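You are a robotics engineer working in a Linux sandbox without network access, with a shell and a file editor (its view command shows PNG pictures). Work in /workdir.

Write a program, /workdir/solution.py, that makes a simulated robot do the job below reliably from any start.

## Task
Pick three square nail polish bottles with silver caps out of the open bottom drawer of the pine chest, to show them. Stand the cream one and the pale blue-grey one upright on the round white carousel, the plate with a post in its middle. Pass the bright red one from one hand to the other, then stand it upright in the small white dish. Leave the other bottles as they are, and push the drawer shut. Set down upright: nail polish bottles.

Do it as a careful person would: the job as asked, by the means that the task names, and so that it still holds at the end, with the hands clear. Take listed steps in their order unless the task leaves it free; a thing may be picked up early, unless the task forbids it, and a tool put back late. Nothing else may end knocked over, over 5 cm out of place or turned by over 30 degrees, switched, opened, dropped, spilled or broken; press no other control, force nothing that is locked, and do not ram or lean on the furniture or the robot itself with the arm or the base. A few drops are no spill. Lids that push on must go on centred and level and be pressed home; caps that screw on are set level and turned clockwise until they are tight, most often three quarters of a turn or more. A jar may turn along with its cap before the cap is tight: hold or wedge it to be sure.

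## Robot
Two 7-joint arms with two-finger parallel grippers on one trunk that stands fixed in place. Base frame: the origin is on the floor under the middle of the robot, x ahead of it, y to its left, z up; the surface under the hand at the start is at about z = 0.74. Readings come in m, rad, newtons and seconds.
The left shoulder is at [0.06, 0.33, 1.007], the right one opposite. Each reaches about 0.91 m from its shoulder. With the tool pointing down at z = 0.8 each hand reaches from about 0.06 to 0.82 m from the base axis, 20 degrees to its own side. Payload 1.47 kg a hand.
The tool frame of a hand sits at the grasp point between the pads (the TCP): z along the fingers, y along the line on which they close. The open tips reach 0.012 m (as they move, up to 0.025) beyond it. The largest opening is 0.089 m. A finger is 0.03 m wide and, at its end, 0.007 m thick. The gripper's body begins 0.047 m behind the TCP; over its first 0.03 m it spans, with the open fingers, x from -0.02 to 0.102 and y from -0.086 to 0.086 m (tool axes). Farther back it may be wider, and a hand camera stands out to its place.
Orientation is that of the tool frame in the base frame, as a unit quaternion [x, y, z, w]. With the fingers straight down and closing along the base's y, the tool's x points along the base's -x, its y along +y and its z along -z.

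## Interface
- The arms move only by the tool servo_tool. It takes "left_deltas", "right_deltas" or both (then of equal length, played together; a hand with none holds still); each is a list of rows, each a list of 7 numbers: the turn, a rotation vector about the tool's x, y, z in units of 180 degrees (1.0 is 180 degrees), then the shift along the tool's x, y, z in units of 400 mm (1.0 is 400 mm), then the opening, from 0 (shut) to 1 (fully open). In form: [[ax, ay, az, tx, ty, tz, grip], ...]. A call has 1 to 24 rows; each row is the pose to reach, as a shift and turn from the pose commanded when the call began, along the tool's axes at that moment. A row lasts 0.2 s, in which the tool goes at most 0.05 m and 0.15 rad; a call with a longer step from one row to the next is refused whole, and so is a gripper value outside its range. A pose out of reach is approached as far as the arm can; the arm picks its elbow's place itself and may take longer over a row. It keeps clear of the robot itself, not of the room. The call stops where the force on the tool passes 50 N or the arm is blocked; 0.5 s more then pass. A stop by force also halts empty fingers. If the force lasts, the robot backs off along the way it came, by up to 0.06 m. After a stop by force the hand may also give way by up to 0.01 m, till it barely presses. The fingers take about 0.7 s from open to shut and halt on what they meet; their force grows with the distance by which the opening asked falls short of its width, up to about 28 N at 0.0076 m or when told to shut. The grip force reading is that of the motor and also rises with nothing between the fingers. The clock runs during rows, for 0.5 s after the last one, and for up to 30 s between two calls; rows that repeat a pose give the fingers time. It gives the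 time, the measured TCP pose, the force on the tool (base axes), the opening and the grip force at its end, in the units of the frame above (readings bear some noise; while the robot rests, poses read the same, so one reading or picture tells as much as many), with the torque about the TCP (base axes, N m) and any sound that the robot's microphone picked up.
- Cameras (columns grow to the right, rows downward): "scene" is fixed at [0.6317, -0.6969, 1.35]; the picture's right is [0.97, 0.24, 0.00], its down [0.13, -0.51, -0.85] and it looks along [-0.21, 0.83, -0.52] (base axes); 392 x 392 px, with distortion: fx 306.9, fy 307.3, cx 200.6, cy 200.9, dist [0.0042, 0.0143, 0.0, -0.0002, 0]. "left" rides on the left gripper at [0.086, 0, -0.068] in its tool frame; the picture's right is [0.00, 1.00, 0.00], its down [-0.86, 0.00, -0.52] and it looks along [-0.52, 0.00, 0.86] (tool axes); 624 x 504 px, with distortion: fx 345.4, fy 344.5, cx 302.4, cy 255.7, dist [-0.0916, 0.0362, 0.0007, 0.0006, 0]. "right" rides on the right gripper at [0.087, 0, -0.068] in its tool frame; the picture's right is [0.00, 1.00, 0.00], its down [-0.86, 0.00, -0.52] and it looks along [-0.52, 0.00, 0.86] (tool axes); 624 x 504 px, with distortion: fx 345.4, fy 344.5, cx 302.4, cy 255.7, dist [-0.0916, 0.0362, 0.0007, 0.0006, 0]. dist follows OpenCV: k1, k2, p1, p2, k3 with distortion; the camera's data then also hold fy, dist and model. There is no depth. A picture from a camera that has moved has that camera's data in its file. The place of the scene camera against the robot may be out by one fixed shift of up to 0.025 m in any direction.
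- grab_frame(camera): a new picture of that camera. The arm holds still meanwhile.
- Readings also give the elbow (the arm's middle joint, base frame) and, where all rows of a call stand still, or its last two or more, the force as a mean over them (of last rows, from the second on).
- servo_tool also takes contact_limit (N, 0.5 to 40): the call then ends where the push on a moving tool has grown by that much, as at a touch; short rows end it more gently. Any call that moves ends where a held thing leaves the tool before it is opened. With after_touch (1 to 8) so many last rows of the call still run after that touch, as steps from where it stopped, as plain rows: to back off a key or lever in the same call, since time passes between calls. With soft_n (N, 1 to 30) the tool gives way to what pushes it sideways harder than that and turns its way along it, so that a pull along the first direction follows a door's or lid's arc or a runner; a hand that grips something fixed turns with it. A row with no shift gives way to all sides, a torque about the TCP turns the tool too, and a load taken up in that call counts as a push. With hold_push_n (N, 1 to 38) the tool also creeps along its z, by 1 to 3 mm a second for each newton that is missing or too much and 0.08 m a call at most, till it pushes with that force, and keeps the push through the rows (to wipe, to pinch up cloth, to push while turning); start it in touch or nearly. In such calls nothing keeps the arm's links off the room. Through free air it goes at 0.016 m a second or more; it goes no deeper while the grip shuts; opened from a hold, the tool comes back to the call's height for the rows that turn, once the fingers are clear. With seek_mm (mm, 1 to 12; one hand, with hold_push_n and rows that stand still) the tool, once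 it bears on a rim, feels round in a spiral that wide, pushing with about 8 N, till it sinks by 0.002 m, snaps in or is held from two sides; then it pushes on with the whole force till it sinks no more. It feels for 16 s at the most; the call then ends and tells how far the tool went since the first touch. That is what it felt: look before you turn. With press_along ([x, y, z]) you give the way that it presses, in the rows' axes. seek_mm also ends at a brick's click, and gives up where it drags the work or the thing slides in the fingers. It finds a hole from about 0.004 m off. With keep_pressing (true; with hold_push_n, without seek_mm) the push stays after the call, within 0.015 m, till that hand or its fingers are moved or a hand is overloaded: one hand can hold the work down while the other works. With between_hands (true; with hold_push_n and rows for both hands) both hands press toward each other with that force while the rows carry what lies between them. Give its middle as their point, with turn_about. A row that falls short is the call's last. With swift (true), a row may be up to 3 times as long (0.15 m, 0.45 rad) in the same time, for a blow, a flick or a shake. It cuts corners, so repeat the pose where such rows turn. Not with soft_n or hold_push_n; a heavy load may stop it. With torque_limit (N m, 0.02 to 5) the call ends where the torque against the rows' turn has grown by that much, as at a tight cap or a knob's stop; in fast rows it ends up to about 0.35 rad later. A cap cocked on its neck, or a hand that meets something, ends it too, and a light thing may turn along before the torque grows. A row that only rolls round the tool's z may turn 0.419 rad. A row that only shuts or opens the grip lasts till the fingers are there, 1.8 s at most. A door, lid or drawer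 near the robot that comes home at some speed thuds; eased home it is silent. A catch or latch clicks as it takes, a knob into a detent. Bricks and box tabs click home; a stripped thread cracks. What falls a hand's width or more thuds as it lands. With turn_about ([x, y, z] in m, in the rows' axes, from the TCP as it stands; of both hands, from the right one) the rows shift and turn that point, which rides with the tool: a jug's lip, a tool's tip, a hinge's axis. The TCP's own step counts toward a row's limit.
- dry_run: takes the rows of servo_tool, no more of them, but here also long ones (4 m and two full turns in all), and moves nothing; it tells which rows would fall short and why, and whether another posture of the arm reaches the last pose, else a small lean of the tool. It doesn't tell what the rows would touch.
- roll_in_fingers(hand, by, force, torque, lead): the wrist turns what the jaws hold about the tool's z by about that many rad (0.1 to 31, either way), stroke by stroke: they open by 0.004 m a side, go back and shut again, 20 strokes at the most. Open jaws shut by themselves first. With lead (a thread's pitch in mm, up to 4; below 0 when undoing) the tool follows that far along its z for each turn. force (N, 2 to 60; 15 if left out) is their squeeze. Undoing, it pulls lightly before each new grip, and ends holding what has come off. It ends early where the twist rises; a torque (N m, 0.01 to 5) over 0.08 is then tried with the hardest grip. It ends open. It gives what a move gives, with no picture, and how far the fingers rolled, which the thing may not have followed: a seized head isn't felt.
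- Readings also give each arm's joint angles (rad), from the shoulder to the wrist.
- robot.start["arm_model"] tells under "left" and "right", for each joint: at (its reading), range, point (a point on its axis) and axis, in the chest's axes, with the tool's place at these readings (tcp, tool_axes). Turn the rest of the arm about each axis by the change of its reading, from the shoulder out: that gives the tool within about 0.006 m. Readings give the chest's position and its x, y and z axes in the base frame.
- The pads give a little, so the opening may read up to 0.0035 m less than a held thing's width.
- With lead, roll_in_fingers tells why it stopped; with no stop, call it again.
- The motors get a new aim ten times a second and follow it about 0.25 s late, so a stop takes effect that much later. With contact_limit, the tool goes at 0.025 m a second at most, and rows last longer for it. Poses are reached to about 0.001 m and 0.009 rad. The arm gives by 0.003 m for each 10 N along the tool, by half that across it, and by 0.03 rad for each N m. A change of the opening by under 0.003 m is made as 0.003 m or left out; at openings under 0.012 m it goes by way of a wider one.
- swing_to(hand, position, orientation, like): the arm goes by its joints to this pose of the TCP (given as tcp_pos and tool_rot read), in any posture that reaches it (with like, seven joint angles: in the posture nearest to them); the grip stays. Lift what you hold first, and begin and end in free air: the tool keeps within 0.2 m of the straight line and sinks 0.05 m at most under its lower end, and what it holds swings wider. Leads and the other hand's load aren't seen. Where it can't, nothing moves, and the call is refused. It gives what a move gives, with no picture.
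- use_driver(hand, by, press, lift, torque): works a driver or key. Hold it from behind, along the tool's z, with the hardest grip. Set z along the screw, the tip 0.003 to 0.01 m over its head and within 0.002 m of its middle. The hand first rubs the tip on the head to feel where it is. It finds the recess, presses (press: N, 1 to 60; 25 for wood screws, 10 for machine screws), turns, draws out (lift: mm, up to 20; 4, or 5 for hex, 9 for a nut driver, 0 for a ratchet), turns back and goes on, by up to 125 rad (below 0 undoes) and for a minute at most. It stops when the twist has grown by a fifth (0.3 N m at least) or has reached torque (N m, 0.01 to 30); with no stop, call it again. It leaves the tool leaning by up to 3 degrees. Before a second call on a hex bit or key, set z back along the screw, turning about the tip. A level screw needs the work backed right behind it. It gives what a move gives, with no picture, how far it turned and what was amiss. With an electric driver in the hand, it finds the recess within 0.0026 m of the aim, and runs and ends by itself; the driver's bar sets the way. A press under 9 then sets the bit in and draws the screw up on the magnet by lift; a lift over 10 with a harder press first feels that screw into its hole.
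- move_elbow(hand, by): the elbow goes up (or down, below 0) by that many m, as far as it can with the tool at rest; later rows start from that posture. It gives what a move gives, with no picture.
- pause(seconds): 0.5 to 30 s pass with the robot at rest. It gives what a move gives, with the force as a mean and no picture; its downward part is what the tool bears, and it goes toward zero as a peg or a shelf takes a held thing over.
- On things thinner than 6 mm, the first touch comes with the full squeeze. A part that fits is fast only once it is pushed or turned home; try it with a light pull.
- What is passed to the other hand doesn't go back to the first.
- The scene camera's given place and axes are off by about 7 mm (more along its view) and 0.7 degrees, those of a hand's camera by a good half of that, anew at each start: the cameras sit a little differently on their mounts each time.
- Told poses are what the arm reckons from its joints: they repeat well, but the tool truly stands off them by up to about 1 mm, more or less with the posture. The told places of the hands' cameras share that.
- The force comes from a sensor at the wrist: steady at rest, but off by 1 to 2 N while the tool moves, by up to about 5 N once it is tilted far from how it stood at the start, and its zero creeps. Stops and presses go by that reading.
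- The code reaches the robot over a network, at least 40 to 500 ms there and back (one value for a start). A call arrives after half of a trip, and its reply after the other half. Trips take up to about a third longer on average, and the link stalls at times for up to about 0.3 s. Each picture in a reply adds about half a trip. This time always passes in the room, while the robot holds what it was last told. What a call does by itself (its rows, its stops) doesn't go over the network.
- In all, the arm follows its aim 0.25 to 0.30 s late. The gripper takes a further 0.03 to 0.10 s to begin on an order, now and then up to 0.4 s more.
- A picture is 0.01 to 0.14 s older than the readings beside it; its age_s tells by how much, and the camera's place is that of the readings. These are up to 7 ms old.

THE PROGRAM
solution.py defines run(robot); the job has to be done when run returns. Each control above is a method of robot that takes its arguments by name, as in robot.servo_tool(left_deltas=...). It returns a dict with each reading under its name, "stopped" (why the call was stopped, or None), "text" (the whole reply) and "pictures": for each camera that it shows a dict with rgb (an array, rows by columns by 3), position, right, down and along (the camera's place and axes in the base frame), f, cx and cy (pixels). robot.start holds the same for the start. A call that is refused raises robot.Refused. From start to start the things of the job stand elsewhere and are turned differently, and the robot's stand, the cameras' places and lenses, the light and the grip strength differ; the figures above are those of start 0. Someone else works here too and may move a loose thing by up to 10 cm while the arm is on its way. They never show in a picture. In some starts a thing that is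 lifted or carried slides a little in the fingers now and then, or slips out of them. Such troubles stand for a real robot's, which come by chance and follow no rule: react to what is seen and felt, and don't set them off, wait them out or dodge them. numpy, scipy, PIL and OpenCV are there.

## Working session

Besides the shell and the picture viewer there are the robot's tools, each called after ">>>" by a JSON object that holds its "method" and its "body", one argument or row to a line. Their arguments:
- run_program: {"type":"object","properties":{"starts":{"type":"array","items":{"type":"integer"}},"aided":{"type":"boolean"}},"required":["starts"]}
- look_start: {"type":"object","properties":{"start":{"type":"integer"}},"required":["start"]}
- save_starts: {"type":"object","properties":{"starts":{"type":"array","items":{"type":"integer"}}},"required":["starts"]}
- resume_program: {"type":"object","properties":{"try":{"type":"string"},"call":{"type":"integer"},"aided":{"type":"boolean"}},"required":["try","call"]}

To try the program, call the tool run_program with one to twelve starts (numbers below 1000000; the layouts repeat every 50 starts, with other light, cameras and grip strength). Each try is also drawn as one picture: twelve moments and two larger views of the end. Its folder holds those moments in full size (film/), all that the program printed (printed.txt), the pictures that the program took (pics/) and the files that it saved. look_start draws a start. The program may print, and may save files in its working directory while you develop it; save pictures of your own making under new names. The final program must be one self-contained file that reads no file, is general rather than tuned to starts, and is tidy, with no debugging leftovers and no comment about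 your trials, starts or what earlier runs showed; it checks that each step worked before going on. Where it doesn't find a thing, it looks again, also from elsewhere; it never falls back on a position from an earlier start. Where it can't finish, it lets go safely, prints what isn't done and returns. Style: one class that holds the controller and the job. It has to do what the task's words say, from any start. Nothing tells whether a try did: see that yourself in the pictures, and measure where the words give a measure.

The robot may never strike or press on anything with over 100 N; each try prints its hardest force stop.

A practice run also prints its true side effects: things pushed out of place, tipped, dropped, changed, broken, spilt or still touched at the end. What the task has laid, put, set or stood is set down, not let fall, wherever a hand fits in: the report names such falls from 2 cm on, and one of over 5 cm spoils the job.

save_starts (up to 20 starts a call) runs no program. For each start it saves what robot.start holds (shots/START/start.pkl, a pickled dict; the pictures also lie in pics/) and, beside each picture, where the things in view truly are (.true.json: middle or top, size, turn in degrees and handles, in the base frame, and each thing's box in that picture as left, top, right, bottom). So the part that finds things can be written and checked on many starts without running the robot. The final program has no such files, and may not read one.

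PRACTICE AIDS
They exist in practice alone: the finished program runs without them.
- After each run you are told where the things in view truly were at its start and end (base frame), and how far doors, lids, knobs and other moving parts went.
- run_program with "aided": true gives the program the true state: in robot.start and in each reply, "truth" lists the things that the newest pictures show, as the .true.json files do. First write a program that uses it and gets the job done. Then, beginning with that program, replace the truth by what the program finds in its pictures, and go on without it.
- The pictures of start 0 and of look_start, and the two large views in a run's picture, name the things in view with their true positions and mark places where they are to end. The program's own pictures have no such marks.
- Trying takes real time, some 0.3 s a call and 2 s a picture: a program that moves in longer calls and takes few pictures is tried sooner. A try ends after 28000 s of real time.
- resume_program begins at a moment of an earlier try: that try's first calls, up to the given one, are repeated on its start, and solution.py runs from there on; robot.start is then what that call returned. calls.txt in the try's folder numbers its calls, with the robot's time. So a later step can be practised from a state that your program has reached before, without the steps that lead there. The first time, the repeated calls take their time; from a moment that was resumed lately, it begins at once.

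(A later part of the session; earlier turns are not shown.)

>>> {"method": "run_program", "body": {
  "starts": [151,164,155,150,154,160,162,163,159,165,166,169],
  "aided": true
}}

```text
start 151: the program ran to its end; ended at 191 s after 121 calls; force stops 0; side effects: none; picture: runs/014_start151/film.png
truly, at the start (base frame, m): nail polish bottle middle [0.766, 0.174, 0.827], turned -78.0 degrees; polish carousel top [0.41, 0.25, 0.758], turned -90.0 degrees; nail polish bottle middle [0.802, 0.166, 0.828], turned -84.0 degrees; nail polish bottle middle [0.789, 0.125, 0.828], turned -90.0 degrees; trinket dish middle [0.344, 0.052, 0.752], turned -76.0 degrees; bottom drawer middle [0.743, 0.052, 0.831], slid to 0.253 (shut 0.0, open 0.27); carousel plate middle [0.41, 0.25, 0.767], turned to -0.0 degrees (shut 0.0, open 360.0); brush cap middle [0.617, 0.021, 0.84], turned -94.0 degrees; brush cap middle [0.645, -0.062, 0.836], turned -60.0 degrees; brush cap middle [0.625, 0.144, 0.84], turned -94.0 degrees; brush cap middle [0.62, 0.065, 0.84], turned -94.0 degrees; brush cap middle [0.645, 0.029, 0.84], turned -94.0 degrees; brush cap middle [0.652, 0.175, 0.84], turned -94.0 degrees; nail polish bottle middle [0.617, 0.021, 0.826], turned -94.0 degrees; brush cap middle [0.623, 0.111, 0.84], turned -94.0 degrees; nail polish bottle middle [0.645, -0.062, 0.823], turned -60.0 degrees
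truly, at the end (base frame, m): nail polish bottle middle [0.361, 0.241, 0.784], turned -17.0 degrees; polish carousel top [0.41, 0.25, 0.758], turned -89.0 degrees; nail polish bottle middle [0.427, 0.204, 0.785], turned -24.0 degrees; nail polish bottle middle [0.344, 0.053, 0.774], turned -160.0 degrees; trinket dish middle [0.344, 0.052, 0.752], turned -76.0 degrees; bottom drawer middle [0.996, 0.052, 0.831], slid to 0.0 (shut 0.0, open 0.27); brush cap middle [0.361, 0.241, 0.8], turned -17.0 degrees; brush cap middle [0.427, 0.204, 0.801], turned -24.0 degrees; carousel plate middle [0.41, 0.25, 0.767], turned to 0.9 degrees (shut 0.0, open 360.0); brush cap middle [0.344, 0.053, 0.791], turned -160.0 degrees; practice nail middle [0.56, -0.26, 0.753], turned -90.0 degrees; practice nail middle [0.56, -0.2, 0.753], turned -90.0 degrees; swatch plate middle [0.55, 0.34, 0.745], turned -90.0 degrees; practice nail middle [0.56, -0.32, 0.753], turned -90.0 degrees; brush cap middle [0.67, -0.195, 0.78], turned -90.0 degrees; buffing block middle [0.63, 0.34, 0.752], turned -86.0 degrees
truly, parts that move: bottom drawer slides from 0 (shut) to 270 (open) mm: 253 at the start, -0 to 253 on the way, 0 at the end; carousel plate turns from 0 (shut) to 360 (open) degrees: -0 at the start, -0 to 0.9 on the way, 0.9 at the end

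start 164: the program ran to its end; ended at 198 s after 121 calls; force stops 0; side effects: none; picture: runs/014_start164/film.png
truly, at the start (base frame, m): nail polish bottle middle [0.716, 0.224, 0.827], turned -78.0 degrees; polish carousel top [0.36, 0.3, 0.758], turned -90.0 degrees; nail polish bottle middle [0.752, 0.216, 0.828], turned -84.0 degrees; nail polish bottle middle [0.739, 0.175, 0.828], turned -90.0 degrees; trinket dish middle [0.249, -0.298, 0.752], turned 8.0 degrees; bottom drawer middle [0.693, 0.102, 0.831], slid to 0.253 (shut 0.0, open 0.27); brush cap middle [0.575, 0.194, 0.84], turned -94.0 degrees; carousel plate middle [0.36, 0.3, 0.767], turned to -0.0 degrees (shut 0.0, open 360.0); brush cap middle [0.602, 0.225, 0.84], turned -94.0 degrees; brush cap middle [0.573, 0.161, 0.84], turned -94.0 degrees; brush cap middle [0.595, -0.012, 0.836], turned -60.0 degrees; nail polish bottle middle [0.575, 0.194, 0.827], turned -94.0 degrees; nail polish bottle middle [0.602, 0.225, 0.827], turned -94.0 degrees; swatch plate middle [0.5, 0.39, 0.745], turned -90.0 degrees; brush cap middle [0.567, 0.071, 0.84], turned -94.0 degrees; nail polish bottle middle [0.573, 0.161, 0.827], turned -94.0 degrees
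truly, at the end (base frame, m): nail polish bottle middle [0.312, 0.286, 0.784], turned -17.0 degrees; nail polish bottle middle [0.376, 0.248, 0.785], turned -24.0 degrees; nail polish bottle middle [0.248, -0.3, 0.774], turned 160.0 degrees; trinket dish middle [0.249, -0.298, 0.752], turned 8.0 degrees; bottom drawer middle [0.946, 0.102, 0.831], slid to 0.0 (shut 0.0, open 0.27); brush cap middle [0.376, 0.248, 0.801], turned -24.0 degrees; brush cap middle [0.312, 0.286, 0.8], turned -17.0 degrees; brush cap middle [0.248, -0.3, 0.791], turned 160.0 degrees; carousel plate middle [0.36, 0.3, 0.767], turned to 1.1 degrees (shut 0.0, open 360.0); practice nail middle [0.51, -0.27, 0.753], turned -90.0 degrees; practice nail middle [0.51, -0.21, 0.753], turned -90.0 degrees; practice nail middle [0.51, -0.15, 0.753], turned -90.0 degrees; swatch plate middle [0.5, 0.39, 0.745], turned -90.0 degrees; foam pad middle [0.51, -0.4, 0.75]; brush cap middle [0.62, -0.145, 0.78], turned -90.0 degrees; remover pump head middle [0.51, -0.547, 0.842], slid to -0.0 (shut 0.0, open 0.012)
truly, parts that move: bottom drawer slides from 0 (shut) to 270 (open) mm: 253 at the start, -0 to 253 on the way, 0 at the end; carousel plate turns from 0 (shut) to 360 (open) degrees: -0 at the start, -0 to 1.1 on the way, 1.1 at the end; remover pump head slides from 0 (shut) to 12 (open) mm: -0 at the start, -0 to -0 on the way, -0 at the end

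start 155: the program ran to its end; ended at 215 s after 121 calls; force stops 0; side effects: none; picture: runs/014_start155/film.png
truly, at the start (base frame, m): nail polish bottle middle [0.766, 0.175, 0.827], turned -78.0 degrees; polish carousel top [0.41, 0.25, 0.758], turned -90.0 degrees; nail polish bottle middle [0.802, 0.167, 0.828], turned -84.0 degrees; nail polish bottle middle [0.789, 0.125, 0.828], turned -90.0 degrees; trinket dish middle [0.375, 0.002, 0.752], turned -16.0 degrees; bottom drawer middle [0.743, 0.053, 0.831], slid to 0.253 (shut 0.0, open 0.27); brush cap middle [0.617, 0.021, 0.84], turned -94.0 degrees; brush cap middle [0.645, -0.062, 0.836], turned -60.0 degrees; brush cap middle [0.62, 0.065, 0.84], turned -94.0 degrees; brush cap middle [0.645, 0.029, 0.84], turned -94.0 degrees; brush cap middle [0.646, 0.057, 0.84], turned -94.0 degrees; nail polish bottle middle [0.617, 0.021, 0.826], turned -94.0 degrees; brush cap middle [0.623, 0.111, 0.84], turned -94.0 degrees; brush cap middle [0.648, 0.085, 0.84], turned -94.0 degrees; brush cap middle [0.681, -0.019, 0.833], turned -120.0 degrees; nail polish bottle middle [0.62, 0.065, 0.826], turned -94.0 degrees
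truly, at the end (base frame, m): nail polish bottle middle [0.361, 0.239, 0.784], turned -18.0 degrees; nail polish bottle middle [0.426, 0.202, 0.785], turned -24.0 degrees; nail polish bottle middle [0.376, 0.003, 0.774], turned -160.0 degrees; trinket dish middle [0.375, 0.002, 0.752], turned -16.0 degrees; bottom drawer middle [0.996, 0.053, 0.831], slid to 0.0 (shut 0.0, open 0.27); brush cap middle [0.361, 0.239, 0.8], turned -18.0 degrees; brush cap middle [0.426, 0.202, 0.801], turned -24.0 degrees; carousel plate middle [0.41, 0.25, 0.767], turned to 0.6 degrees (shut 0.0, open 360.0); brush cap middle [0.376, 0.003, 0.791], turned -160.0 degrees; practice nail middle [0.56, -0.26, 0.753], turned -90.0 degrees; practice nail middle [0.56, -0.2, 0.753], turned -90.0 degrees; swatch plate middle [0.55, 0.34, 0.745], turned -90.0 degrees; practice nail middle [0.56, -0.32, 0.753], turned -90.0 degrees; brush cap middle [0.67, -0.195, 0.78], turned -90.0 degrees; foam pad middle [0.56, -0.45, 0.75]; buffing block middle [0.63, 0.34, 0.752], turned -86.0 degrees
truly, parts that move: bottom drawer slides from 0 (shut) to 270 (open) mm: 253 at the start, -0 to 253 on the way, 0 at the end; carousel plate turns from 0 (shut) to 360 (open) degrees: -0 at the start, -0 to 0.6 on the way, 0.6 at the end

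start 150: the program ran to its end; ended at 246 s after 122 calls; force stops 0; side effects: none; picture: runs/014_start150/film.png
truly, at the start (base frame, m): nail polish bottle middle [0.766, 0.074, 0.827], turned -78.0 degrees; polish carousel top [0.41, 0.15, 0.758], turned -90.0 degrees; nail polish bottle middle [0.802, 0.066, 0.828], turned -84.0 degrees; nail polish bottle middle [0.789, 0.025, 0.828], turned -90.0 degrees; trinket dish middle [0.352, -0.157, 0.752], turned 10.0 degrees; bottom drawer middle [0.743, -0.048, 0.831], slid to 0.253 (shut 0.0, open 0.27); brush cap middle [0.617, -0.079, 0.84], turned -94.0 degrees; brush cap middle [0.62, -0.035, 0.84], turned -94.0 degrees; brush cap middle [0.645, -0.071, 0.84], turned -94.0 degrees; brush cap middle [0.645, -0.162, 0.836], turned -60.0 degrees; brush cap middle [0.646, -0.043, 0.84], turned -94.0 degrees; nail polish bottle middle [0.617, -0.079, 0.826], turned -94.0 degrees; brush cap middle [0.623, 0.011, 0.84], turned -94.0 degrees; brush cap middle [0.648, -0.015, 0.84], turned -94.0 degrees; nail polish bottle middle [0.62, -0.035, 0.826], turned -94.0 degrees; nail polish bottle middle [0.645, -0.071, 0.826], turned -94.0 degrees
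truly, at the end (base frame, m): nail polish bottle middle [0.361, 0.144, 0.784], turned -17.0 degrees; polish carousel top [0.41, 0.15, 0.758], turned -89.0 degrees; nail polish bottle middle [0.428, 0.109, 0.785], turned -24.0 degrees; nail polish bottle middle [0.353, -0.155, 0.774], turned 180.0 degrees; trinket dish middle [0.352, -0.157, 0.752], turned 10.0 degrees; bottom drawer middle [0.996, -0.048, 0.831], slid to 0.0 (shut 0.0, open 0.27); brush cap middle [0.361, 0.144, 0.8], turned -17.0 degrees; brush cap middle [0.353, -0.155, 0.791], turned 180.0 degrees; brush cap middle [0.428, 0.109, 0.801], turned -24.0 degrees; carousel plate middle [0.41, 0.15, 0.767], turned to 1.2 degrees (shut 0.0, open 360.0); swatch plate middle [0.55, 0.24, 0.745], turned -90.0 degrees; practice nail middle [0.56, -0.3, 0.753], turned -90.0 degrees; practice nail middle [0.56, -0.36, 0.753], turned -90.0 degrees; practice nail middle [0.56, -0.42, 0.753], turned -90.0 degrees; buffing block middle [0.63, 0.24, 0.752], turned -86.0 degrees; brush cap middle [0.67, -0.295, 0.78], turned -90.0 degrees
truly, parts that move: bottom drawer slides from 0 (shut) to 270 (open) mm: 253 at the start, -0 to 253 on the way, 0 at the end; carousel plate turns from 0 (shut) to 360 (open) degrees: -0 at the start, -0 to 1.2 on the way, 1.2 at the end
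Setback (take the left hand clear): the left hand did not get to [0.34 0.25 1.07]

start 154: the program ran to its end; ended at 212 s after 122 calls; force stops 0; side effects: none; picture: runs/014_start154/film.png
truly, at the start (base frame, m): nail polish bottle middle [0.716, 0.024, 0.827], turned -78.0 degrees; polish carousel top [0.36, 0.1, 0.758], turned -90.0 degrees; nail polish bottle middle [0.752, 0.016, 0.828], turned -84.0 degrees; nail polish bottle middle [0.739, -0.025, 0.828], turned -90.0 degrees; trinket dish middle [0.342, -0.138, 0.752], turned 15.0 degrees; bottom drawer middle [0.693, -0.098, 0.831], slid to 0.253 (shut 0.0, open 0.27); brush cap middle [0.567, -0.129, 0.84], turned -94.0 degrees; brush cap middle [0.57, -0.085, 0.84], turned -94.0 degrees; brush cap middle [0.595, -0.121, 0.84], turned -94.0 degrees; brush cap middle [0.595, -0.212, 0.836], turned -60.0 degrees; brush cap middle [0.573, -0.039, 0.84], turned -94.0 degrees; brush cap middle [0.596, -0.093, 0.84], turned -94.0 degrees; nail polish bottle middle [0.567, -0.129, 0.826], turned -94.0 degrees; brush cap middle [0.598, -0.065, 0.84], turned -94.0 degrees; nail polish bottle middle [0.57, -0.085, 0.826], turned -94.0 degrees; brush cap middle [0.575, -0.006, 0.84], turned -94.0 degrees
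truly, at the end (base frame, m): nail polish bottle middle [0.311, 0.096, 0.784], turned -19.0 degrees; polish carousel top [0.36, 0.1, 0.758], turned -89.0 degrees; nail polish bottle middle [0.379, 0.058, 0.785], turned -24.0 degrees; nail polish bottle middle [0.342, -0.141, 0.774], turned 180.0 degrees; trinket dish middle [0.342, -0.138, 0.752], turned 15.0 degrees; bottom drawer middle [0.946, -0.098, 0.831], slid to -0.0 (shut 0.0, open 0.27); brush cap middle [0.342, -0.141, 0.791], turned 180.0 degrees; brush cap middle [0.311, 0.096, 0.8], turned -19.0 degrees; brush cap middle [0.379, 0.058, 0.801], turned -24.0 degrees; carousel plate middle [0.36, 0.1, 0.767], turned to 0.6 degrees (shut 0.0, open 360.0); swatch plate middle [0.5, 0.19, 0.745], turned -90.0 degrees; practice nail middle [0.51, -0.35, 0.753], turned -90.0 degrees; practice nail middle [0.51, -0.41, 0.753], turned -90.0 degrees; buffing block middle [0.58, 0.19, 0.752], turned -86.0 degrees; brush cap middle [0.62, -0.345, 0.78], turned -90.0 degrees; practice nail middle [0.51, -0.47, 0.753], turned -90.0 degrees
truly, parts that move: bottom drawer slides from 0 (shut) to 270 (open) mm: 253 at the start, -0 to 253 on the way, -0 at the end; carousel plate turns from 0 (shut) to 360 (open) degrees: -0 at the start, -0 to 0.7 on the way, 0.6 at the end
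Setback (take the left hand clear): the left hand did not get to [0.34 0.25 1.07]

start 160: the program ran to its end; ended at 200 s after 121 calls; force stops 0; side effects: none; picture: runs/014_start160/film.png
truly, at the start (base frame, m): nail polish bottle middle [0.716, 0.174, 0.827], turned -78.0 degrees; polish carousel top [0.36, 0.25, 0.758], turned -90.0 degrees; nail polish bottle middle [0.752, 0.166, 0.828], turned -84.0 degrees; nail polish bottle middle [0.739, 0.125, 0.828], turned -90.0 degrees; trinket dish middle [0.457, -0.027, 0.752], turned 155.0 degrees; bottom drawer middle [0.693, 0.052, 0.831], slid to 0.253 (shut 0.0, open 0.27); brush cap middle [0.595, -0.062, 0.836], turned -60.0 degrees; brush cap middle [0.567, 0.021, 0.84], turned -94.0 degrees; brush cap middle [0.595, 0.029, 0.84], turned -94.0 degrees; brush cap middle [0.57, 0.065, 0.84], turned -94.0 degrees; nail polish bottle middle [0.595, -0.062, 0.823], turned -60.0 degrees; nail polish bottle middle [0.567, 0.021, 0.826], turned -94.0 degrees; brush cap middle [0.575, 0.144, 0.84], turned -94.0 degrees; brush cap middle [0.596, 0.057, 0.84], turned -94.0 degrees; carousel plate middle [0.36, 0.25, 0.767], turned to -0.0 degrees (shut 0.0, open 360.0); brush cap middle [0.631, -0.019, 0.833], turned -120.0 degrees
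truly, at the end (base frame, m): nail polish bottle middle [0.31, 0.245, 0.784], turned -18.0 degrees; polish carousel top [0.36, 0.25, 0.758], turned -89.0 degrees; nail polish bottle middle [0.376, 0.207, 0.785], turned -24.0 degrees; nail polish bottle middle [0.456, -0.03, 0.774], turned 130.0 degrees; trinket dish middle [0.457, -0.027, 0.752], turned 155.0 degrees; bottom drawer middle [0.693, 0.052, 0.831], slid to 0.253 (shut 0.0, open 0.27); brush cap middle [0.31, 0.245, 0.8], turned -18.0 degrees; brush cap middle [0.376, 0.207, 0.801], turned -24.0 degrees; carousel plate middle [0.36, 0.25, 0.767], turned to 1.3 degrees (shut 0.0, open 360.0); brush cap middle [0.575, 0.144, 0.84], turned -94.0 degrees; brush cap middle [0.573, 0.111, 0.84], turned -94.0 degrees; brush cap middle [0.602, 0.175, 0.84], turned -94.0 degrees; brush cap middle [0.456, -0.03, 0.791], turned 130.0 degrees; nail polish bottle middle [0.575, 0.144, 0.827], turned -94.0 degrees; practice nail middle [0.51, -0.26, 0.753], turned -90.0 degrees; practice nail middle [0.51, -0.2, 0.753], turned -90.0 degrees
truly, parts that move: bottom drawer slides from 0 (shut) to 270 (open) mm: 253 at the start, 253 to 253 on the way, 253 at the end; carousel plate turns from 0 (shut) to 360 (open) degrees: -0 at the start, -0 to 1.3 on the way, 1.3 at the end
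Setback (shut the drawer): the right hand did not get to [ 0.34 -0.25  1.07]
Setback (shut the drawer): the right hand did not get to [ 0.34 -0.25  1.07]
Setback (shut the drawer): the right hand did not get to [ 0.34 -0.25  1.07]
Setback (shut the drawer): the right hand did not get to [ 0.34 -0.25  1.07]
Setback (shut the drawer): the right hand did not get to [ 0.34 -0.25  1.07]
Not done: shut the drawer
Setback (take the right hand clear): the right hand did not get to [ 0.34 -0.25  1.07]
Setback (take the right hand clear): the right hand did not get to [ 0.34 -0.25  1.07]
Setback (take the right hand clear): the right hand did not get to [ 0.34 -0.25  1.07]
Setback (take the right hand clear): the right hand did not get to [ 0.34 -0.25  1.07]
Setback (take the right hand clear): the right hand did not get to [ 0.34 -0.25  1.07]
Not done: take the right hand clear

start 162: the program ran to its end; ended at 213 s after 122 calls; force stops 0; side effects: none; picture: runs/014_start162/film.png
truly, at the start (base frame, m): nail polish bottle middle [0.716, 0.124, 0.827], turned -78.0 degrees; polish carousel top [0.36, 0.2, 0.758], turned -90.0 degrees; nail polish bottle middle [0.752, 0.116, 0.828], turned -84.0 degrees; nail polish bottle middle [0.739, 0.075, 0.828], turned -90.0 degrees; trinket dish middle [0.268, 0.015, 0.752], turned 172.0 degrees; bottom drawer middle [0.693, 0.002, 0.831], slid to 0.253 (shut 0.0, open 0.27); carousel plate middle [0.36, 0.2, 0.767], turned to -0.0 degrees (shut 0.0, open 360.0); brush cap middle [0.575, 0.094, 0.84], turned -94.0 degrees; brush cap middle [0.602, 0.125, 0.84], turned -94.0 degrees; brush cap middle [0.567, -0.029, 0.84], turned -94.0 degrees; swatch plate middle [0.5, 0.29, 0.745], turned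 -90.0 degrees; brush cap middle [0.573, 0.061, 0.84], turned -94.0 degrees; brush cap middle [0.57, 0.015, 0.84], turned -94.0 degrees; brush cap middle [0.595, -0.112, 0.836], turned -60.0 degrees; brush cap middle [0.595, -0.021, 0.84], turned -94.0 degrees; nail polish bottle middle [0.602, 0.125, 0.827], turned -94.0 degrees
truly, at the end (base frame, m): nail polish bottle middle [0.311, 0.194, 0.784], turned -18.0 degrees; nail polish bottle middle [0.376, 0.157, 0.785], turned -24.0 degrees; nail polish bottle middle [0.266, 0.017, 0.774], turned -150.0 degrees; trinket dish middle [0.268, 0.015, 0.752], turned 172.0 degrees; bottom drawer middle [0.946, 0.002, 0.831], slid to 0.0 (shut 0.0, open 0.27); brush cap middle [0.311, 0.194, 0.8], turned -18.0 degrees; brush cap middle [0.376, 0.157, 0.801], turned -24.0 degrees; carousel plate middle [0.36, 0.2, 0.767], turned to 0.8 degrees (shut 0.0, open 360.0); brush cap middle [0.266, 0.017, 0.791], turned -150.0 degrees; swatch plate middle [0.5, 0.29, 0.745], turned -90.0 degrees; practice nail middle [0.51, -0.25, 0.753], turned -90.0 degrees; practice nail middle [0.51, -0.31, 0.753], turned -90.0 degrees; practice nail middle [0.51, -0.37, 0.753], turned -90.0 degrees; brush cap middle [0.62, -0.245, 0.78], turned -90.0 degrees; buffing block middle [0.58, 0.29, 0.752], turned -86.0 degrees; top coat bottle middle [0.62, -0.245, 0.765], turned -90.0 degrees
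truly, parts that move: bottom drawer slides from 0 (shut) to 270 (open) mm: 253 at the start, -0 to 253 on the way, 0 at the end; carousel plate turns from 0 (shut) to 360 (open) degrees: -0 at the start, -0 to 0.9 on the way, 0.8 at the end
Setback (take the left hand clear): the left hand did not get to [0.34 0.25 1.07]

start 163: the program ran to its end; ended at 198 s after 121 calls; force stops 0; side effects: none; picture: runs/014_start163/film.png
truly, at the start (base frame, m): nail polish bottle middle [0.716, 0.074, 0.827], turned -78.0 degrees; polish carousel top [0.36, 0.15, 0.758], turned -90.0 degrees; nail polish bottle middle [0.752, 0.066, 0.828], turned -84.0 degrees; nail polish bottle middle [0.739, 0.025, 0.828], turned -90.0 degrees; trinket dish middle [0.257, -0.219, 0.752], turned 40.0 degrees; bottom drawer middle [0.693, -0.048, 0.831], slid to 0.253 (shut 0.0, open 0.27); carousel plate middle [0.36, 0.15, 0.767], turned to -0.0 degrees (shut 0.0, open 360.0); brush cap middle [0.602, 0.075, 0.84], turned -94.0 degrees; swatch plate middle [0.5, 0.24, 0.745], turned -90.0 degrees; buffing block middle [0.58, 0.24, 0.752], turned -86.0 degrees; brush cap middle [0.598, -0.015, 0.84], turned -94.0 degrees; brush cap middle [0.595, -0.071, 0.84], turned -94.0 degrees; brush cap middle [0.596, -0.043, 0.84], turned -94.0 degrees; brush cap middle [0.631, -0.119, 0.833], turned -120.0 degrees; brush cap middle [0.716, 0.074, 0.843], turned -78.0 degrees; brush cap middle [0.642, -0.066, 0.843], turned -98.0 degrees
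truly, at the end (base frame, m): nail polish bottle middle [0.311, 0.142, 0.784], turned -18.0 degrees; polish carousel top [0.36, 0.15, 0.758], turned -90.0 degrees; nail polish bottle middle [0.376, 0.104, 0.785], turned -24.0 degrees; nail polish bottle middle [0.258, -0.217, 0.774], turned 180.0 degrees; trinket dish middle [0.257, -0.219, 0.752], turned 40.0 degrees; bottom drawer middle [0.946, -0.048, 0.831], slid to 0.0 (shut 0.0, open 0.27); brush cap middle [0.311, 0.142, 0.8], turned -18.0 degrees; brush cap middle [0.258, -0.217, 0.791], turned 180.0 degrees; brush cap middle [0.376, 0.104, 0.801], turned -24.0 degrees; carousel plate middle [0.36, 0.15, 0.767], turned to 0.3 degrees (shut 0.0, open 360.0); swatch plate middle [0.5, 0.24, 0.745], turned -90.0 degrees; practice nail middle [0.51, -0.3, 0.753], turned -90.0 degrees; practice nail middle [0.51, -0.36, 0.753], turned -90.0 degrees; brush cap middle [0.62, -0.295, 0.78], turned -90.0 degrees; buffing block middle [0.58, 0.24, 0.752], turned -86.0 degrees; practice nail middle [0.51, -0.42, 0.753], turned -90.0 degrees
truly, parts that move: bottom drawer slides from 0 (shut) to 270 (open) mm: 253 at the start, -0 to 253 on the way, 0 at the end; carousel plate turns from 0 (shut) to 360 (open) degrees: -0 at the start, -0 to 0.3 on the way, 0.3 at the end; middle drawer slides from 0 (shut) to 270 (open) mm: 0 at the start, 0 to 0 on the way, 0 at the end; top drawer slides from 0 (shut) to 270 (open) mm: 0 at the start, 0 to 0 on the way, 0 at the end

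start 159: the program ran to its end; ended at 197 s after 123 calls; force stops 0; side effects: none; picture: runs/014_start159/film.png
truly, at the start (base frame, m): nail polish bottle middle [0.716, 0.124, 0.827], turned -78.0 degrees; polish carousel top [0.36, 0.2, 0.758], turned -90.0 degrees; nail polish bottle middle [0.752, 0.116, 0.828], turned -84.0 degrees; nail polish bottle middle [0.739, 0.075, 0.828], turned -90.0 degrees; trinket dish middle [0.4, -0.261, 0.752], turned 92.0 degrees; bottom drawer middle [0.693, 0.002, 0.831], slid to 0.253 (shut 0.0, open 0.27); brush cap middle [0.567, -0.029, 0.84], turned -94.0 degrees; brush cap middle [0.57, 0.015, 0.84], turned -94.0 degrees; brush cap middle [0.595, -0.112, 0.836], turned -60.0 degrees; brush cap middle [0.595, -0.021, 0.84], turned -94.0 degrees; brush cap middle [0.575, 0.094, 0.84], turned -94.0 degrees; brush cap middle [0.596, 0.007, 0.84], turned -94.0 degrees; carousel plate middle [0.36, 0.2, 0.767], turned to -0.0 degrees (shut 0.0, open 360.0); brush cap middle [0.573, 0.061, 0.84], turned -94.0 degrees; nail polish bottle middle [0.567, -0.029, 0.826], turned -94.0 degrees; brush cap middle [0.602, 0.125, 0.84], turned -94.0 degrees
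truly, at the end (base frame, m): nail polish bottle middle [0.313, 0.195, 0.784], turned -18.0 degrees; polish carousel top [0.36, 0.2, 0.758], turned -89.0 degrees; nail polish bottle middle [0.38, 0.16, 0.785], turned -24.0 degrees; nail polish bottle middle [0.396, -0.264, 0.774], turned 160.0 degrees; trinket dish middle [0.4, -0.261, 0.752], turned 92.0 degrees; bottom drawer middle [0.946, 0.002, 0.831], slid to -0.0 (shut 0.0, open 0.27); brush cap middle [0.313, 0.195, 0.8], turned -18.0 degrees; brush cap middle [0.38, 0.16, 0.801], turned -24.0 degrees; brush cap middle [0.396, -0.264, 0.791], turned 160.0 degrees; carousel plate middle [0.36, 0.2, 0.767], turned to 0.8 degrees (shut 0.0, open 360.0); swatch plate middle [0.5, 0.29, 0.745], turned -90.0 degrees; practice nail middle [0.51, -0.25, 0.753], turned -90.0 degrees; practice nail middle [0.51, -0.31, 0.753], turned -90.0 degrees; practice nail middle [0.51, -0.37, 0.753], turned -90.0 degrees; brush cap middle [0.62, -0.245, 0.78], turned -90.0 degrees; buffing block middle [0.58, 0.29, 0.752], turned -86.0 degrees
truly, parts that move: bottom drawer slides from 0 (shut) to 270 (open) mm: 253 at the start, -0 to 253 on the way, -0 at the end; carousel plate turns from 0 (shut) to 360 (open) degrees: -0 at the start, -0 to 0.8 on the way, 0.8 at the end

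start 165: the program ran to its end; ended at 202 s after 121 calls; force stops 1, the hardest at 54 N; side effects: none; picture: runs/014_start165/film.png
truly, at the start (base frame, m): nail polish bottle middle [0.716, 0.124, 0.827], turned -78.0 degrees; polish carousel top [0.36, 0.2, 0.758], turned -90.0 degrees; nail polish bottle middle [0.752, 0.116, 0.828], turned -84.0 degrees; nail polish bottle middle [0.739, 0.075, 0.828], turned -90.0 degrees; trinket dish middle [0.4, 0.01, 0.752], turned -154.0 degrees; bottom drawer middle [0.693, 0.002, 0.831], slid to 0.253 (shut 0.0, open 0.27); brush cap middle [0.567, -0.029, 0.84], turned -94.0 degrees; brush cap middle [0.57, 0.015, 0.84], turned -94.0 degrees; brush cap middle [0.595, -0.021, 0.84], turned -94.0 degrees; brush cap middle [0.595, -0.112, 0.836], turned -60.0 degrees; swatch plate middle [0.5, 0.29, 0.745], turned -90.0 degrees; brush cap middle [0.596, 0.007, 0.84], turned -94.0 degrees; nail polish bottle middle [0.567, -0.029, 0.826], turned -94.0 degrees; brush cap middle [0.573, 0.061, 0.84], turned -94.0 degrees; buffing block middle [0.58, 0.29, 0.752], turned -86.0 degrees; brush cap middle [0.602, 0.125, 0.84], turned -94.0 degrees
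truly, at the end (base frame, m): nail polish bottle middle [0.309, 0.192, 0.784], turned -17.0 degrees; polish carousel top [0.36, 0.2, 0.758], turned -89.0 degrees; nail polish bottle middle [0.374, 0.155, 0.785], turned -24.0 degrees; nail polish bottle middle [0.399, 0.012, 0.774], turned -180.0 degrees; trinket dish middle [0.4, 0.01, 0.752], turned -154.0 degrees; bottom drawer middle [0.946, 0.002, 0.831], slid to -0.0 (shut 0.0, open 0.27); brush cap middle [0.309, 0.192, 0.8], turned -17.0 degrees; brush cap middle [0.374, 0.155, 0.801], turned -24.0 degrees; carousel plate middle [0.36, 0.2, 0.767], turned to 0.8 degrees (shut 0.0, open 360.0); brush cap middle [0.399, 0.012, 0.791], turned -180.0 degrees; swatch plate middle [0.5, 0.29, 0.745], turned -90.0 degrees; practice nail middle [0.51, -0.25, 0.753], turned -90.0 degrees; practice nail middle [0.51, -0.31, 0.753], turned -90.0 degrees; practice nail middle [0.51, -0.37, 0.753], turned -90.0 degrees; brush cap middle [0.62, -0.245, 0.78], turned -90.0 degrees; buffing block middle [0.58, 0.29, 0.752], turned -86.0 degrees
truly, parts that move: bottom drawer slides from 0 (shut) to 270 (open) mm: 253 at the start, -0 to 253 on the way, -0 at the end; dryer fan turns from 0 (shut) to 360 (open) degrees: 0 at the start, 0 to 0 on the way, 0 at the end; carousel plate turns from 0 (shut) to 360 (open) degrees: -0 at the start, -0 to 1.6 on the way, 0.8 at the end

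start 166: the program ran to its end; ended at 228 s after 121 calls; force stops 0; side effects: none; picture: runs/014_start166/film.png
truly, at the start (base frame, m): nail polish bottle middle [0.716, 0.174, 0.827], turned -78.0 degrees; polish carousel top [0.36, 0.25, 0.758], turned -90.0 degrees; nail polish bottle middle [0.752, 0.166, 0.828], turned -84.0 degrees; nail polish bottle middle [0.739, 0.125, 0.828], turned -90.0 degrees; trinket dish middle [0.354, 0.02, 0.752], turned 160.0 degrees; bottom drawer middle [0.693, 0.052, 0.831], slid to 0.253 (shut 0.0, open 0.27); brush cap middle [0.567, 0.021, 0.84], turned -94.0 degrees; brush cap middle [0.595, -0.062, 0.836], turned -60.0 degrees; brush cap middle [0.57, 0.065, 0.84], turned -94.0 degrees; brush cap middle [0.595, 0.029, 0.84], turned -94.0 degrees; nail polish bottle middle [0.567, 0.021, 0.826], turned -94.0 degrees; brush cap middle [0.596, 0.057, 0.84], turned -94.0 degrees; nail polish bottle middle [0.595, -0.062, 0.823], turned -60.0 degrees; brush cap middle [0.573, 0.111, 0.84], turned -94.0 degrees; nail polish bottle middle [0.57, 0.065, 0.826], turned -94.0 degrees; brush cap middle [0.631, -0.019, 0.833], turned -120.0 degrees
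truly, at the end (base frame, m): nail polish bottle middle [0.311, 0.241, 0.784], turned -17.0 degrees; polish carousel top [0.36, 0.25, 0.758], turned -89.0 degrees; nail polish bottle middle [0.378, 0.204, 0.785], turned -24.0 degrees; nail polish bottle middle [0.354, 0.022, 0.774], turned -171.0 degrees; trinket dish middle [0.354, 0.02, 0.752], turned 160.0 degrees; bottom drawer middle [0.946, 0.052, 0.831], slid to 0.0 (shut 0.0, open 0.27); brush cap middle [0.311, 0.241, 0.8], turned -17.0 degrees; brush cap middle [0.378, 0.204, 0.801], turned -24.0 degrees; carousel plate middle [0.36, 0.25, 0.767], turned to 0.5 degrees (shut 0.0, open 360.0); brush cap middle [0.354, 0.022, 0.791], turned -171.0 degrees; practice nail middle [0.51, -0.26, 0.753], turned -90.0 degrees; practice nail middle [0.51, -0.2, 0.753], turned -90.0 degrees; swatch plate middle [0.5, 0.34, 0.745], turned -90.0 degrees; practice nail middle [0.51, -0.32, 0.753], turned -90.0 degrees; brush cap middle [0.62, -0.195, 0.78], turned -90.0 degrees; buffing block middle [0.58, 0.34, 0.752], turned -86.0 degrees
truly, parts that move: bottom drawer slides from 0 (shut) to 270 (open) mm: 253 at the start, -0 to 253 on the way, 0 at the end; carousel plate turns from 0 (shut) to 360 (open) degrees: -0 at the start, -0 to 0.5 on the way, 0.5 at the end

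start 169: the program ran to its end; ended at 238 s after 147 calls; force stops 0; side effects: none; picture: runs/014_start169/film.png
truly, at the start (base frame, m): nail polish bottle middle [0.766, 0.124, 0.827], turned -78.0 degrees; polish carousel top [0.41, 0.2, 0.758], turned -90.0 degrees; nail polish bottle middle [0.802, 0.116, 0.828], turned -84.0 degrees; nail polish bottle middle [0.789, 0.075, 0.828], turned -90.0 degrees; trinket dish middle [0.488, -0.086, 0.752], turned 66.0 degrees; bottom drawer middle [0.743, 0.002, 0.831], slid to 0.253 (shut 0.0, open 0.27); brush cap middle [0.645, -0.112, 0.836], turned -60.0 degrees; brush cap middle [0.617, -0.029, 0.84], turned -94.0 degrees; brush cap middle [0.645, -0.021, 0.84], turned -94.0 degrees; brush cap middle [0.62, 0.015, 0.84], turned -94.0 degrees; nail polish bottle middle [0.645, -0.112, 0.823], turned -60.0 degrees; nail polish bottle middle [0.617, -0.029, 0.826], turned -94.0 degrees; brush cap middle [0.646, 0.007, 0.84], turned -94.0 degrees; carousel plate middle [0.41, 0.2, 0.767], turned to -0.0 degrees (shut 0.0, open 360.0); brush cap middle [0.681, -0.069, 0.833], turned -120.0 degrees; nail polish bottle middle [0.645, -0.021, 0.826], turned -94.0 degrees
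truly, at the end (base frame, m): nail polish bottle middle [0.361, 0.193, 0.784], turned -20.0 degrees; polish carousel top [0.41, 0.2, 0.758], turned -89.0 degrees; nail polish bottle middle [0.424, 0.156, 0.785], turned -24.0 degrees; nail polish bottle middle [0.484, -0.084, 0.774], turned 140.0 degrees; trinket dish middle [0.488, -0.086, 0.752], turned 66.0 degrees; bottom drawer middle [0.996, 0.002, 0.831], slid to 0.0 (shut 0.0, open 0.27); brush cap middle [0.361, 0.193, 0.8], turned -20.0 degrees; brush cap middle [0.424, 0.156, 0.801], turned -24.0 degrees; carousel plate middle [0.41, 0.2, 0.767], turned to 1.3 degrees (shut 0.0, open 360.0); brush cap middle [0.484, -0.084, 0.791], turned 140.0 degrees; practice nail middle [0.56, -0.25, 0.753], turned -90.0 degrees; swatch plate middle [0.55, 0.29, 0.745], turned -90.0 degrees; practice nail middle [0.56, -0.31, 0.753], turned -90.0 degrees; practice nail middle [0.56, -0.37, 0.753], turned -90.0 degrees; brush cap middle [0.67, -0.245, 0.78], turned -90.0 degrees; buffing block middle [0.63, 0.29, 0.752], turned -86.0 degrees
truly, parts that move: bottom drawer slides from 0 (shut) to 270 (open) mm: 253 at the start, -0 to 253 on the way, 0 at the end; carousel plate turns from 0 (shut) to 360 (open) degrees: -0 at the start, -0 to 1.3 on the way, 1.3 at the end
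Setback (stand the cream bottle on the carousel): the bottle slipped out of the left hand
Setback (take the left hand clear): the left hand did not get to [0.34 0.25 1.07]
```

```bash
cd /workdir; echo 160; sed -n '/park\/hand_over/,$p' runs/014_start160/log.txt | cut -c1-330 | head -30; echo 165; grep -n -B4 -A6 -i "force\|block" runs/014_start165/log.txt | cut -c1-260; for s in 150 154 162; do echo $s; tail -7 runs/014_start$s/log.txt | cut -c1-300; done
```

```text
160
161.6 park/hand_over l [0.3378, 0.2494, 1.0711] F [0.1, -0.3, -0.2] w 0.0399  q [0.4, -0.7, -0.0, 2.4, -0.1, 1.4, -2.6] 
166.5 hover/bring r [0.4493, -0.0364, 0.9] F [-1.1, -0.1, -0.6] w 0.0333  q [0.6, -0.0, 0.1, 2.4, 3.0, 0.2, -3.0] 
168.7 hover/bring r [0.4491, -0.0381, 0.8094] F [-0.6, 0.4, -0.7] w 0.0333  q [0.7, 0.2, -0.1, 2.5, 3.0, 0.5, -3.1] 
  look 30 bring
     ring 0.0535 [(0.45, [1.0, 3.0, 0.0])]
172.3 touch_down/show r [0.449, -0.035, 0.783] F [-0.5, 0.2, -0.4] w 0.0333 TOUCH q [1.0, 0.3, -0.3, 2.5, 3.0, 0.6, -3.0] 
173.5 jaws/touch_down r [0.4485, -0.0365, 0.7831] F [-0.6, 0.0, 0.3] w 0.0516  q [1.0, 0.3, -0.3, 2.5, 3.0, 0.6, -3.0] 
175.7 touch_down/show r [0.4108, -0.0676, 0.8174] F [-0.6, 0.6, 0.3] w 0.0516  q [1.0, 0.0, -0.4, 2.7, 3.0, 0.5, -3.1] 
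  look 31 show
     spot_collar [0.001, 0.001, 0.0]
     ring 0.0535 [(0.67, [1.0, 2.0, 0.0])]
181.5 rise/show r [0.4106, -0.0675, 0.9605] F [-0.7, 0.2, 0.0] w 0.0516  q [2.7, 1.1, -2.0, 2.8, 2.0, 0.8, -1.4] 
187.1 park/shut_drawer r [0.3477, -0.2342, 1.0593] F [-0.2, 0.6, 0.1] w 0.0516  q [3.0, 0.7, -2.9, 2.4, 0.3, 1.4, -3.1] 
188.1 park/shut_drawer r [0.3468, -0.2358, 1.0629] F [-0.6, 0.2, -0.1] w 0.0516  q [3.1, 0.7, -2.9, 2.4, 0.2, 1.4, -3.1] ['right hand out of reach, approached as far as the arm can: row 1 (row 1: joint 1, 7 at its']
189.2 park/shut_drawer r [0.3458, -0.2349, 1.0637] F [-0.8, 0.2, 0.0] w 0.0516  q [3.1, 0.7, -2.9, 2.4, 0.2, 1.4, -3.1] ['right hand out of reach, approached as far as the arm can: row 2 (row 2: joint 1, 7 at its']
190.4 park/shut_drawer r [0.345, -0.2354, 1.0648] F [-0.2, 0.8, 0.3] w 0.0516  q [3.1, 0.7, -2.9, 2.4, 0.2, 1.4, -3.1] ['right hand out of reach, approached as far as the arm can: row 2 (row 2: joint 1, 7 at its']
191.6 park/shut_drawer r [0.3449, -0.2349, 1.0658] F [-0.8, 0.5, 0.0] w 0.0516  q [3.1, 0.7, -2.9, 2.4, 0.2, 1.4, -3.1] ['right hand out of reach, approached as far as the arm can: row 2 (row 2: joint 1, 7 at its']
192.8 park/shut_drawer r [0.3445, -0.2343, 1.0673] F [-0.4, 0.4, 0.2] w 0.0516  q [3.1, 0.7, -2.9, 2.3, 0.2, 1.4, -3.1] ['right hand out of reach, approached as far as the arm can: row 2 (row 2: joint 1, 7 at its']
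193.8 park l [0.3376, 0.249, 1.0709] F [0.2, -0.3, 0.0] w 0.0399  q [0.4, -0.7, -0.0, 2.4, -0.1, 1.4, -2.6] 
195.0 park r [0.3437, -0.2348, 1.0672] F [-0.6, 0.6, 0.2] w 0.0516  q [3.1, 0.7, -2.9, 2.4, 0.2, 1.4, -3.1] ['right hand out of reach, approached as far as the arm can: row 2 (row 2: joint 1, 7 at its']
196.2 park r [0.3432, -0.2341, 1.0682] F [-0.2, 0.5, 0.1] w 0.0516  q [3.1, 0.7, -2.9, 2.3, 0.2, 1.4, -3.1] ['right hand out of reach, approached as far as the arm can: row 2 (row 2: joint 1, 7 at its']
197.5 park r [0.3445, -0.2334, 1.0692] F [-0.7, 0.2, 0.2] w 0.0516  q [3.1, 0.7, -2.8, 2.3, 0.2, 1.4, -3.1] ['right hand out of reach, approached as far as the arm can: row 2 (row 2: joint 1, 7 at its']
198.7 park r [0.3432, -0.2339, 1.0691] F [-0.8, 0.6, 0.3] w 0.0516  q [3.1, 0.7, -2.8, 2.3, 0.2, 1.4, -3.1] ['right hand out of reach, approached as far as the arm can: row 2 (row 2: joint 1, 7 at its']
199.9 park r [0.3433, -0.234, 1.0691] F [-0.8, 0.5, 0.5] w 0.0516  q [3.1, 0.7, -2.8, 2.3, 0.2, 1.4, -3.1] ['right hand out of reach, approached as far as the arm can: row 2 (row 2: joint 1, 7 at its']
165
144-179.0 push/shut_drawer l [0.6114, 0.061, 0.9097] F [-12.9, 3.3, 4.3] w 0.0  q [0.7, 0.3, -0.3, 2.1, -0.7, 0.3, -2.0] 
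145-184.5 push/shut_drawer l [0.7286, 0.0609, 0.907] F [-12.8, 2.6, 2.6] w 0.0  q [0.6, 0.6, -0.2, 1.7, -0.6, 0.3, -2.2] 
146-185.5 push/shut_drawer l [0.7355, 0.061, 0.9067] F [-13.6, 2.5, 2.3] w 0.0  q [0.6, 0.6, -0.2, 1.6, -0.6, 0.3, -2.2] 
147-191.0 push/shut_drawer l [0.7536, 0.061, 0.9066] F [-23.9, 4.9, 4.2] w 0.0  q [0.5, 0.7, -0.2, 1.6, -0.6, 0.3, -2.2] 
148:193.9 push/shut_drawer l [0.7534, 0.0611, 0.907] F [-7.0, 2.5, 2.5] w 0.0 stopped in row 12 (left hand): the force on the tool passed its limit at 54 N (the reading q [0.6, 0.7, -0.2, 1.6, -0.6, 0.3, -2.2] ['stops so far: 1, the hardest at 54 N']
149-195.3 shut_drawer l [0.7154, 0.0616, 0.9044] F [0.1, 0.7, -0.7] w 0.0  q [0.6, 0.6, -0.2, 1.7, -0.6, 0.3, -2.2] ['stops so far: 1, the hardest at 54 N']
150-197.2 shut_drawer l [0.6552, 0.0616, 0.9862] F [0.1, 0.4, -0.6] w 0.0  q [0.6, 0.3, -0.1, 1.9, -0.5, 0.5, -2.2] ['stops so far: 1, the hardest at 54 N']
151-200.9 park l [0.3418, 0.2502, 1.0691] F [0.2, 0.2, -0.3] w 0.0  q [0.6, -0.7, -0.2, 2.4, -0.2, 1.4, -2.5] ['stops so far: 1, the hardest at 54 N']
152-201.8 park r [0.3406, -0.25, 1.0704] F [0.1, 0.3, -0.2] w 0.0514  q [0.5, -0.7, -0.2, 2.4, -0.1, 1.4, -2.9] ['stops so far: 1, the hardest at 54 N']
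150
231.9 push/shut_drawer l [0.8036, 0.0134, 0.9059] F [-3.4, 1.4, 1.5] w 0.0 TOUCH q [0.6, 0.9, -0.2, 1.2, -0.4, 0.5, -2.4] 
234.9 push/shut_drawer l [0.8036, 0.0133, 0.9057] F [-3.1, 1.2, 0.8] w 0.0 TOUCH q [0.6, 0.9, -0.2, 1.2, -0.4, 0.5, -2.4] 
236.6 shut_drawer l [0.7644, 0.0164, 0.9057] F [1.1, 0.9, 0.3] w 0.0  q [0.6, 0.8, -0.2, 1.4, -0.4, 0.4, -2.3] 
238.9 shut_drawer l [0.7042, 0.0159, 0.9866] F [0.9, 0.6, 0.0] w 0.0  q [0.7, 0.5, -0.2, 1.6, -0.4, 0.5, -2.3] 
243.3 park l [0.3398, 0.2541, 1.0632] F [0.6, 0.2, 0.0] w 0.0  q [0.6, -0.8, -0.2, 2.4, -0.2, 1.4, -2.5] 
244.5 park l [0.34, 0.2499, 1.0695] F [0.1, 0.1, -0.2] w 0.0  q [0.6, -0.7, -0.2, 2.4, -0.2, 1.4, -2.5] 
245.7 park r [0.3395, -0.2497, 1.0702] F [-0.2, -0.1, 0.8] w 0.0508  q [0.5, -0.7, -0.1, 2.4, -0.1, 1.4, -2.9] 
154
199.6 push/shut_drawer l [0.7534, -0.0384, 0.9058] F [-3.9, 0.5, -0.2] w 0.0 TOUCH q [0.7, 0.8, -0.2, 1.3, -0.5, 0.5, -2.2] ['heard: thud']
202.5 push/shut_drawer l [0.7531, -0.0389, 0.9062] F [-5.2, 1.6, -0.3] w 0.0 TOUCH q [0.7, 0.8, -0.2, 1.3, -0.5, 0.5, -2.2] 
204.1 shut_drawer l [0.7143, -0.0383, 0.9073] F [-0.2, -0.1, -0.2] w 0.0  q [0.7, 0.7, -0.2, 1.5, -0.6, 0.4, -2.1] 
206.0 shut_drawer l [0.6534, -0.0369, 0.9881] F [-1.1, -0.3, -0.3] w 0.0  q [0.8, 0.4, -0.2, 1.6, -0.5, 0.6, -2.1] 
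210.2 park l [0.3408, 0.2537, 1.0652] F [-0.1, 0.3, 0.6] w 0.0  q [0.7, -0.8, -0.2, 2.4, -0.2, 1.4, -2.5] 
211.1 park l [0.3399, 0.2499, 1.0693] F [-0.4, 0.0, 0.0] w 0.0  q [0.7, -0.7, -0.2, 2.4, -0.2, 1.4, -2.5] 
212.1 park r [0.3402, -0.2499, 1.07] F [0.3, 0.0, 0.1] w 0.0515  q [0.5, -0.7, -0.1, 2.4, -0.1, 1.4, -2.9] 
162
200.6 push/shut_drawer l [0.7534, 0.0633, 0.9055] F [-3.6, 0.5, 1.8] w 0.0 TOUCH q [0.5, 0.7, -0.2, 1.6, -0.6, 0.3, -2.2] 
203.8 push/shut_drawer l [0.7534, 0.0634, 0.9054] F [-4.4, 0.5, 2.4] w 0.0 TOUCH q [0.5, 0.7, -0.2, 1.6, -0.6, 0.3, -2.2] 
205.3 shut_drawer l [0.7141, 0.0657, 0.9049] F [-0.1, 0.5, 0.7] w 0.0  q [0.6, 0.5, -0.2, 1.7, -0.7, 0.3, -2.1] 
207.3 shut_drawer l [0.6539, 0.0654, 0.986] F [-0.1, 0.2, 1.0] w 0.0  q [0.6, 0.3, -0.1, 1.9, -0.6, 0.5, -2.2] 
211.1 park l [0.3374, 0.2502, 1.0636] F [0.2, -0.1, 0.1] w 0.0  q [0.6, -0.8, -0.2, 2.4, -0.2, 1.4, -2.5] 
212.1 park l [0.3401, 0.2493, 1.0702] F [0.3, -0.4, 0.3] w 0.0  q [0.6, -0.7, -0.2, 2.4, -0.2, 1.4, -2.5] 
213.1 park r [0.3393, -0.2506, 1.0701] F [0.0, 0.6, -0.1] w 0.0508  q [0.5, -0.7, -0.2, 2.4, -0.1, 1.4, -2.9] 
```

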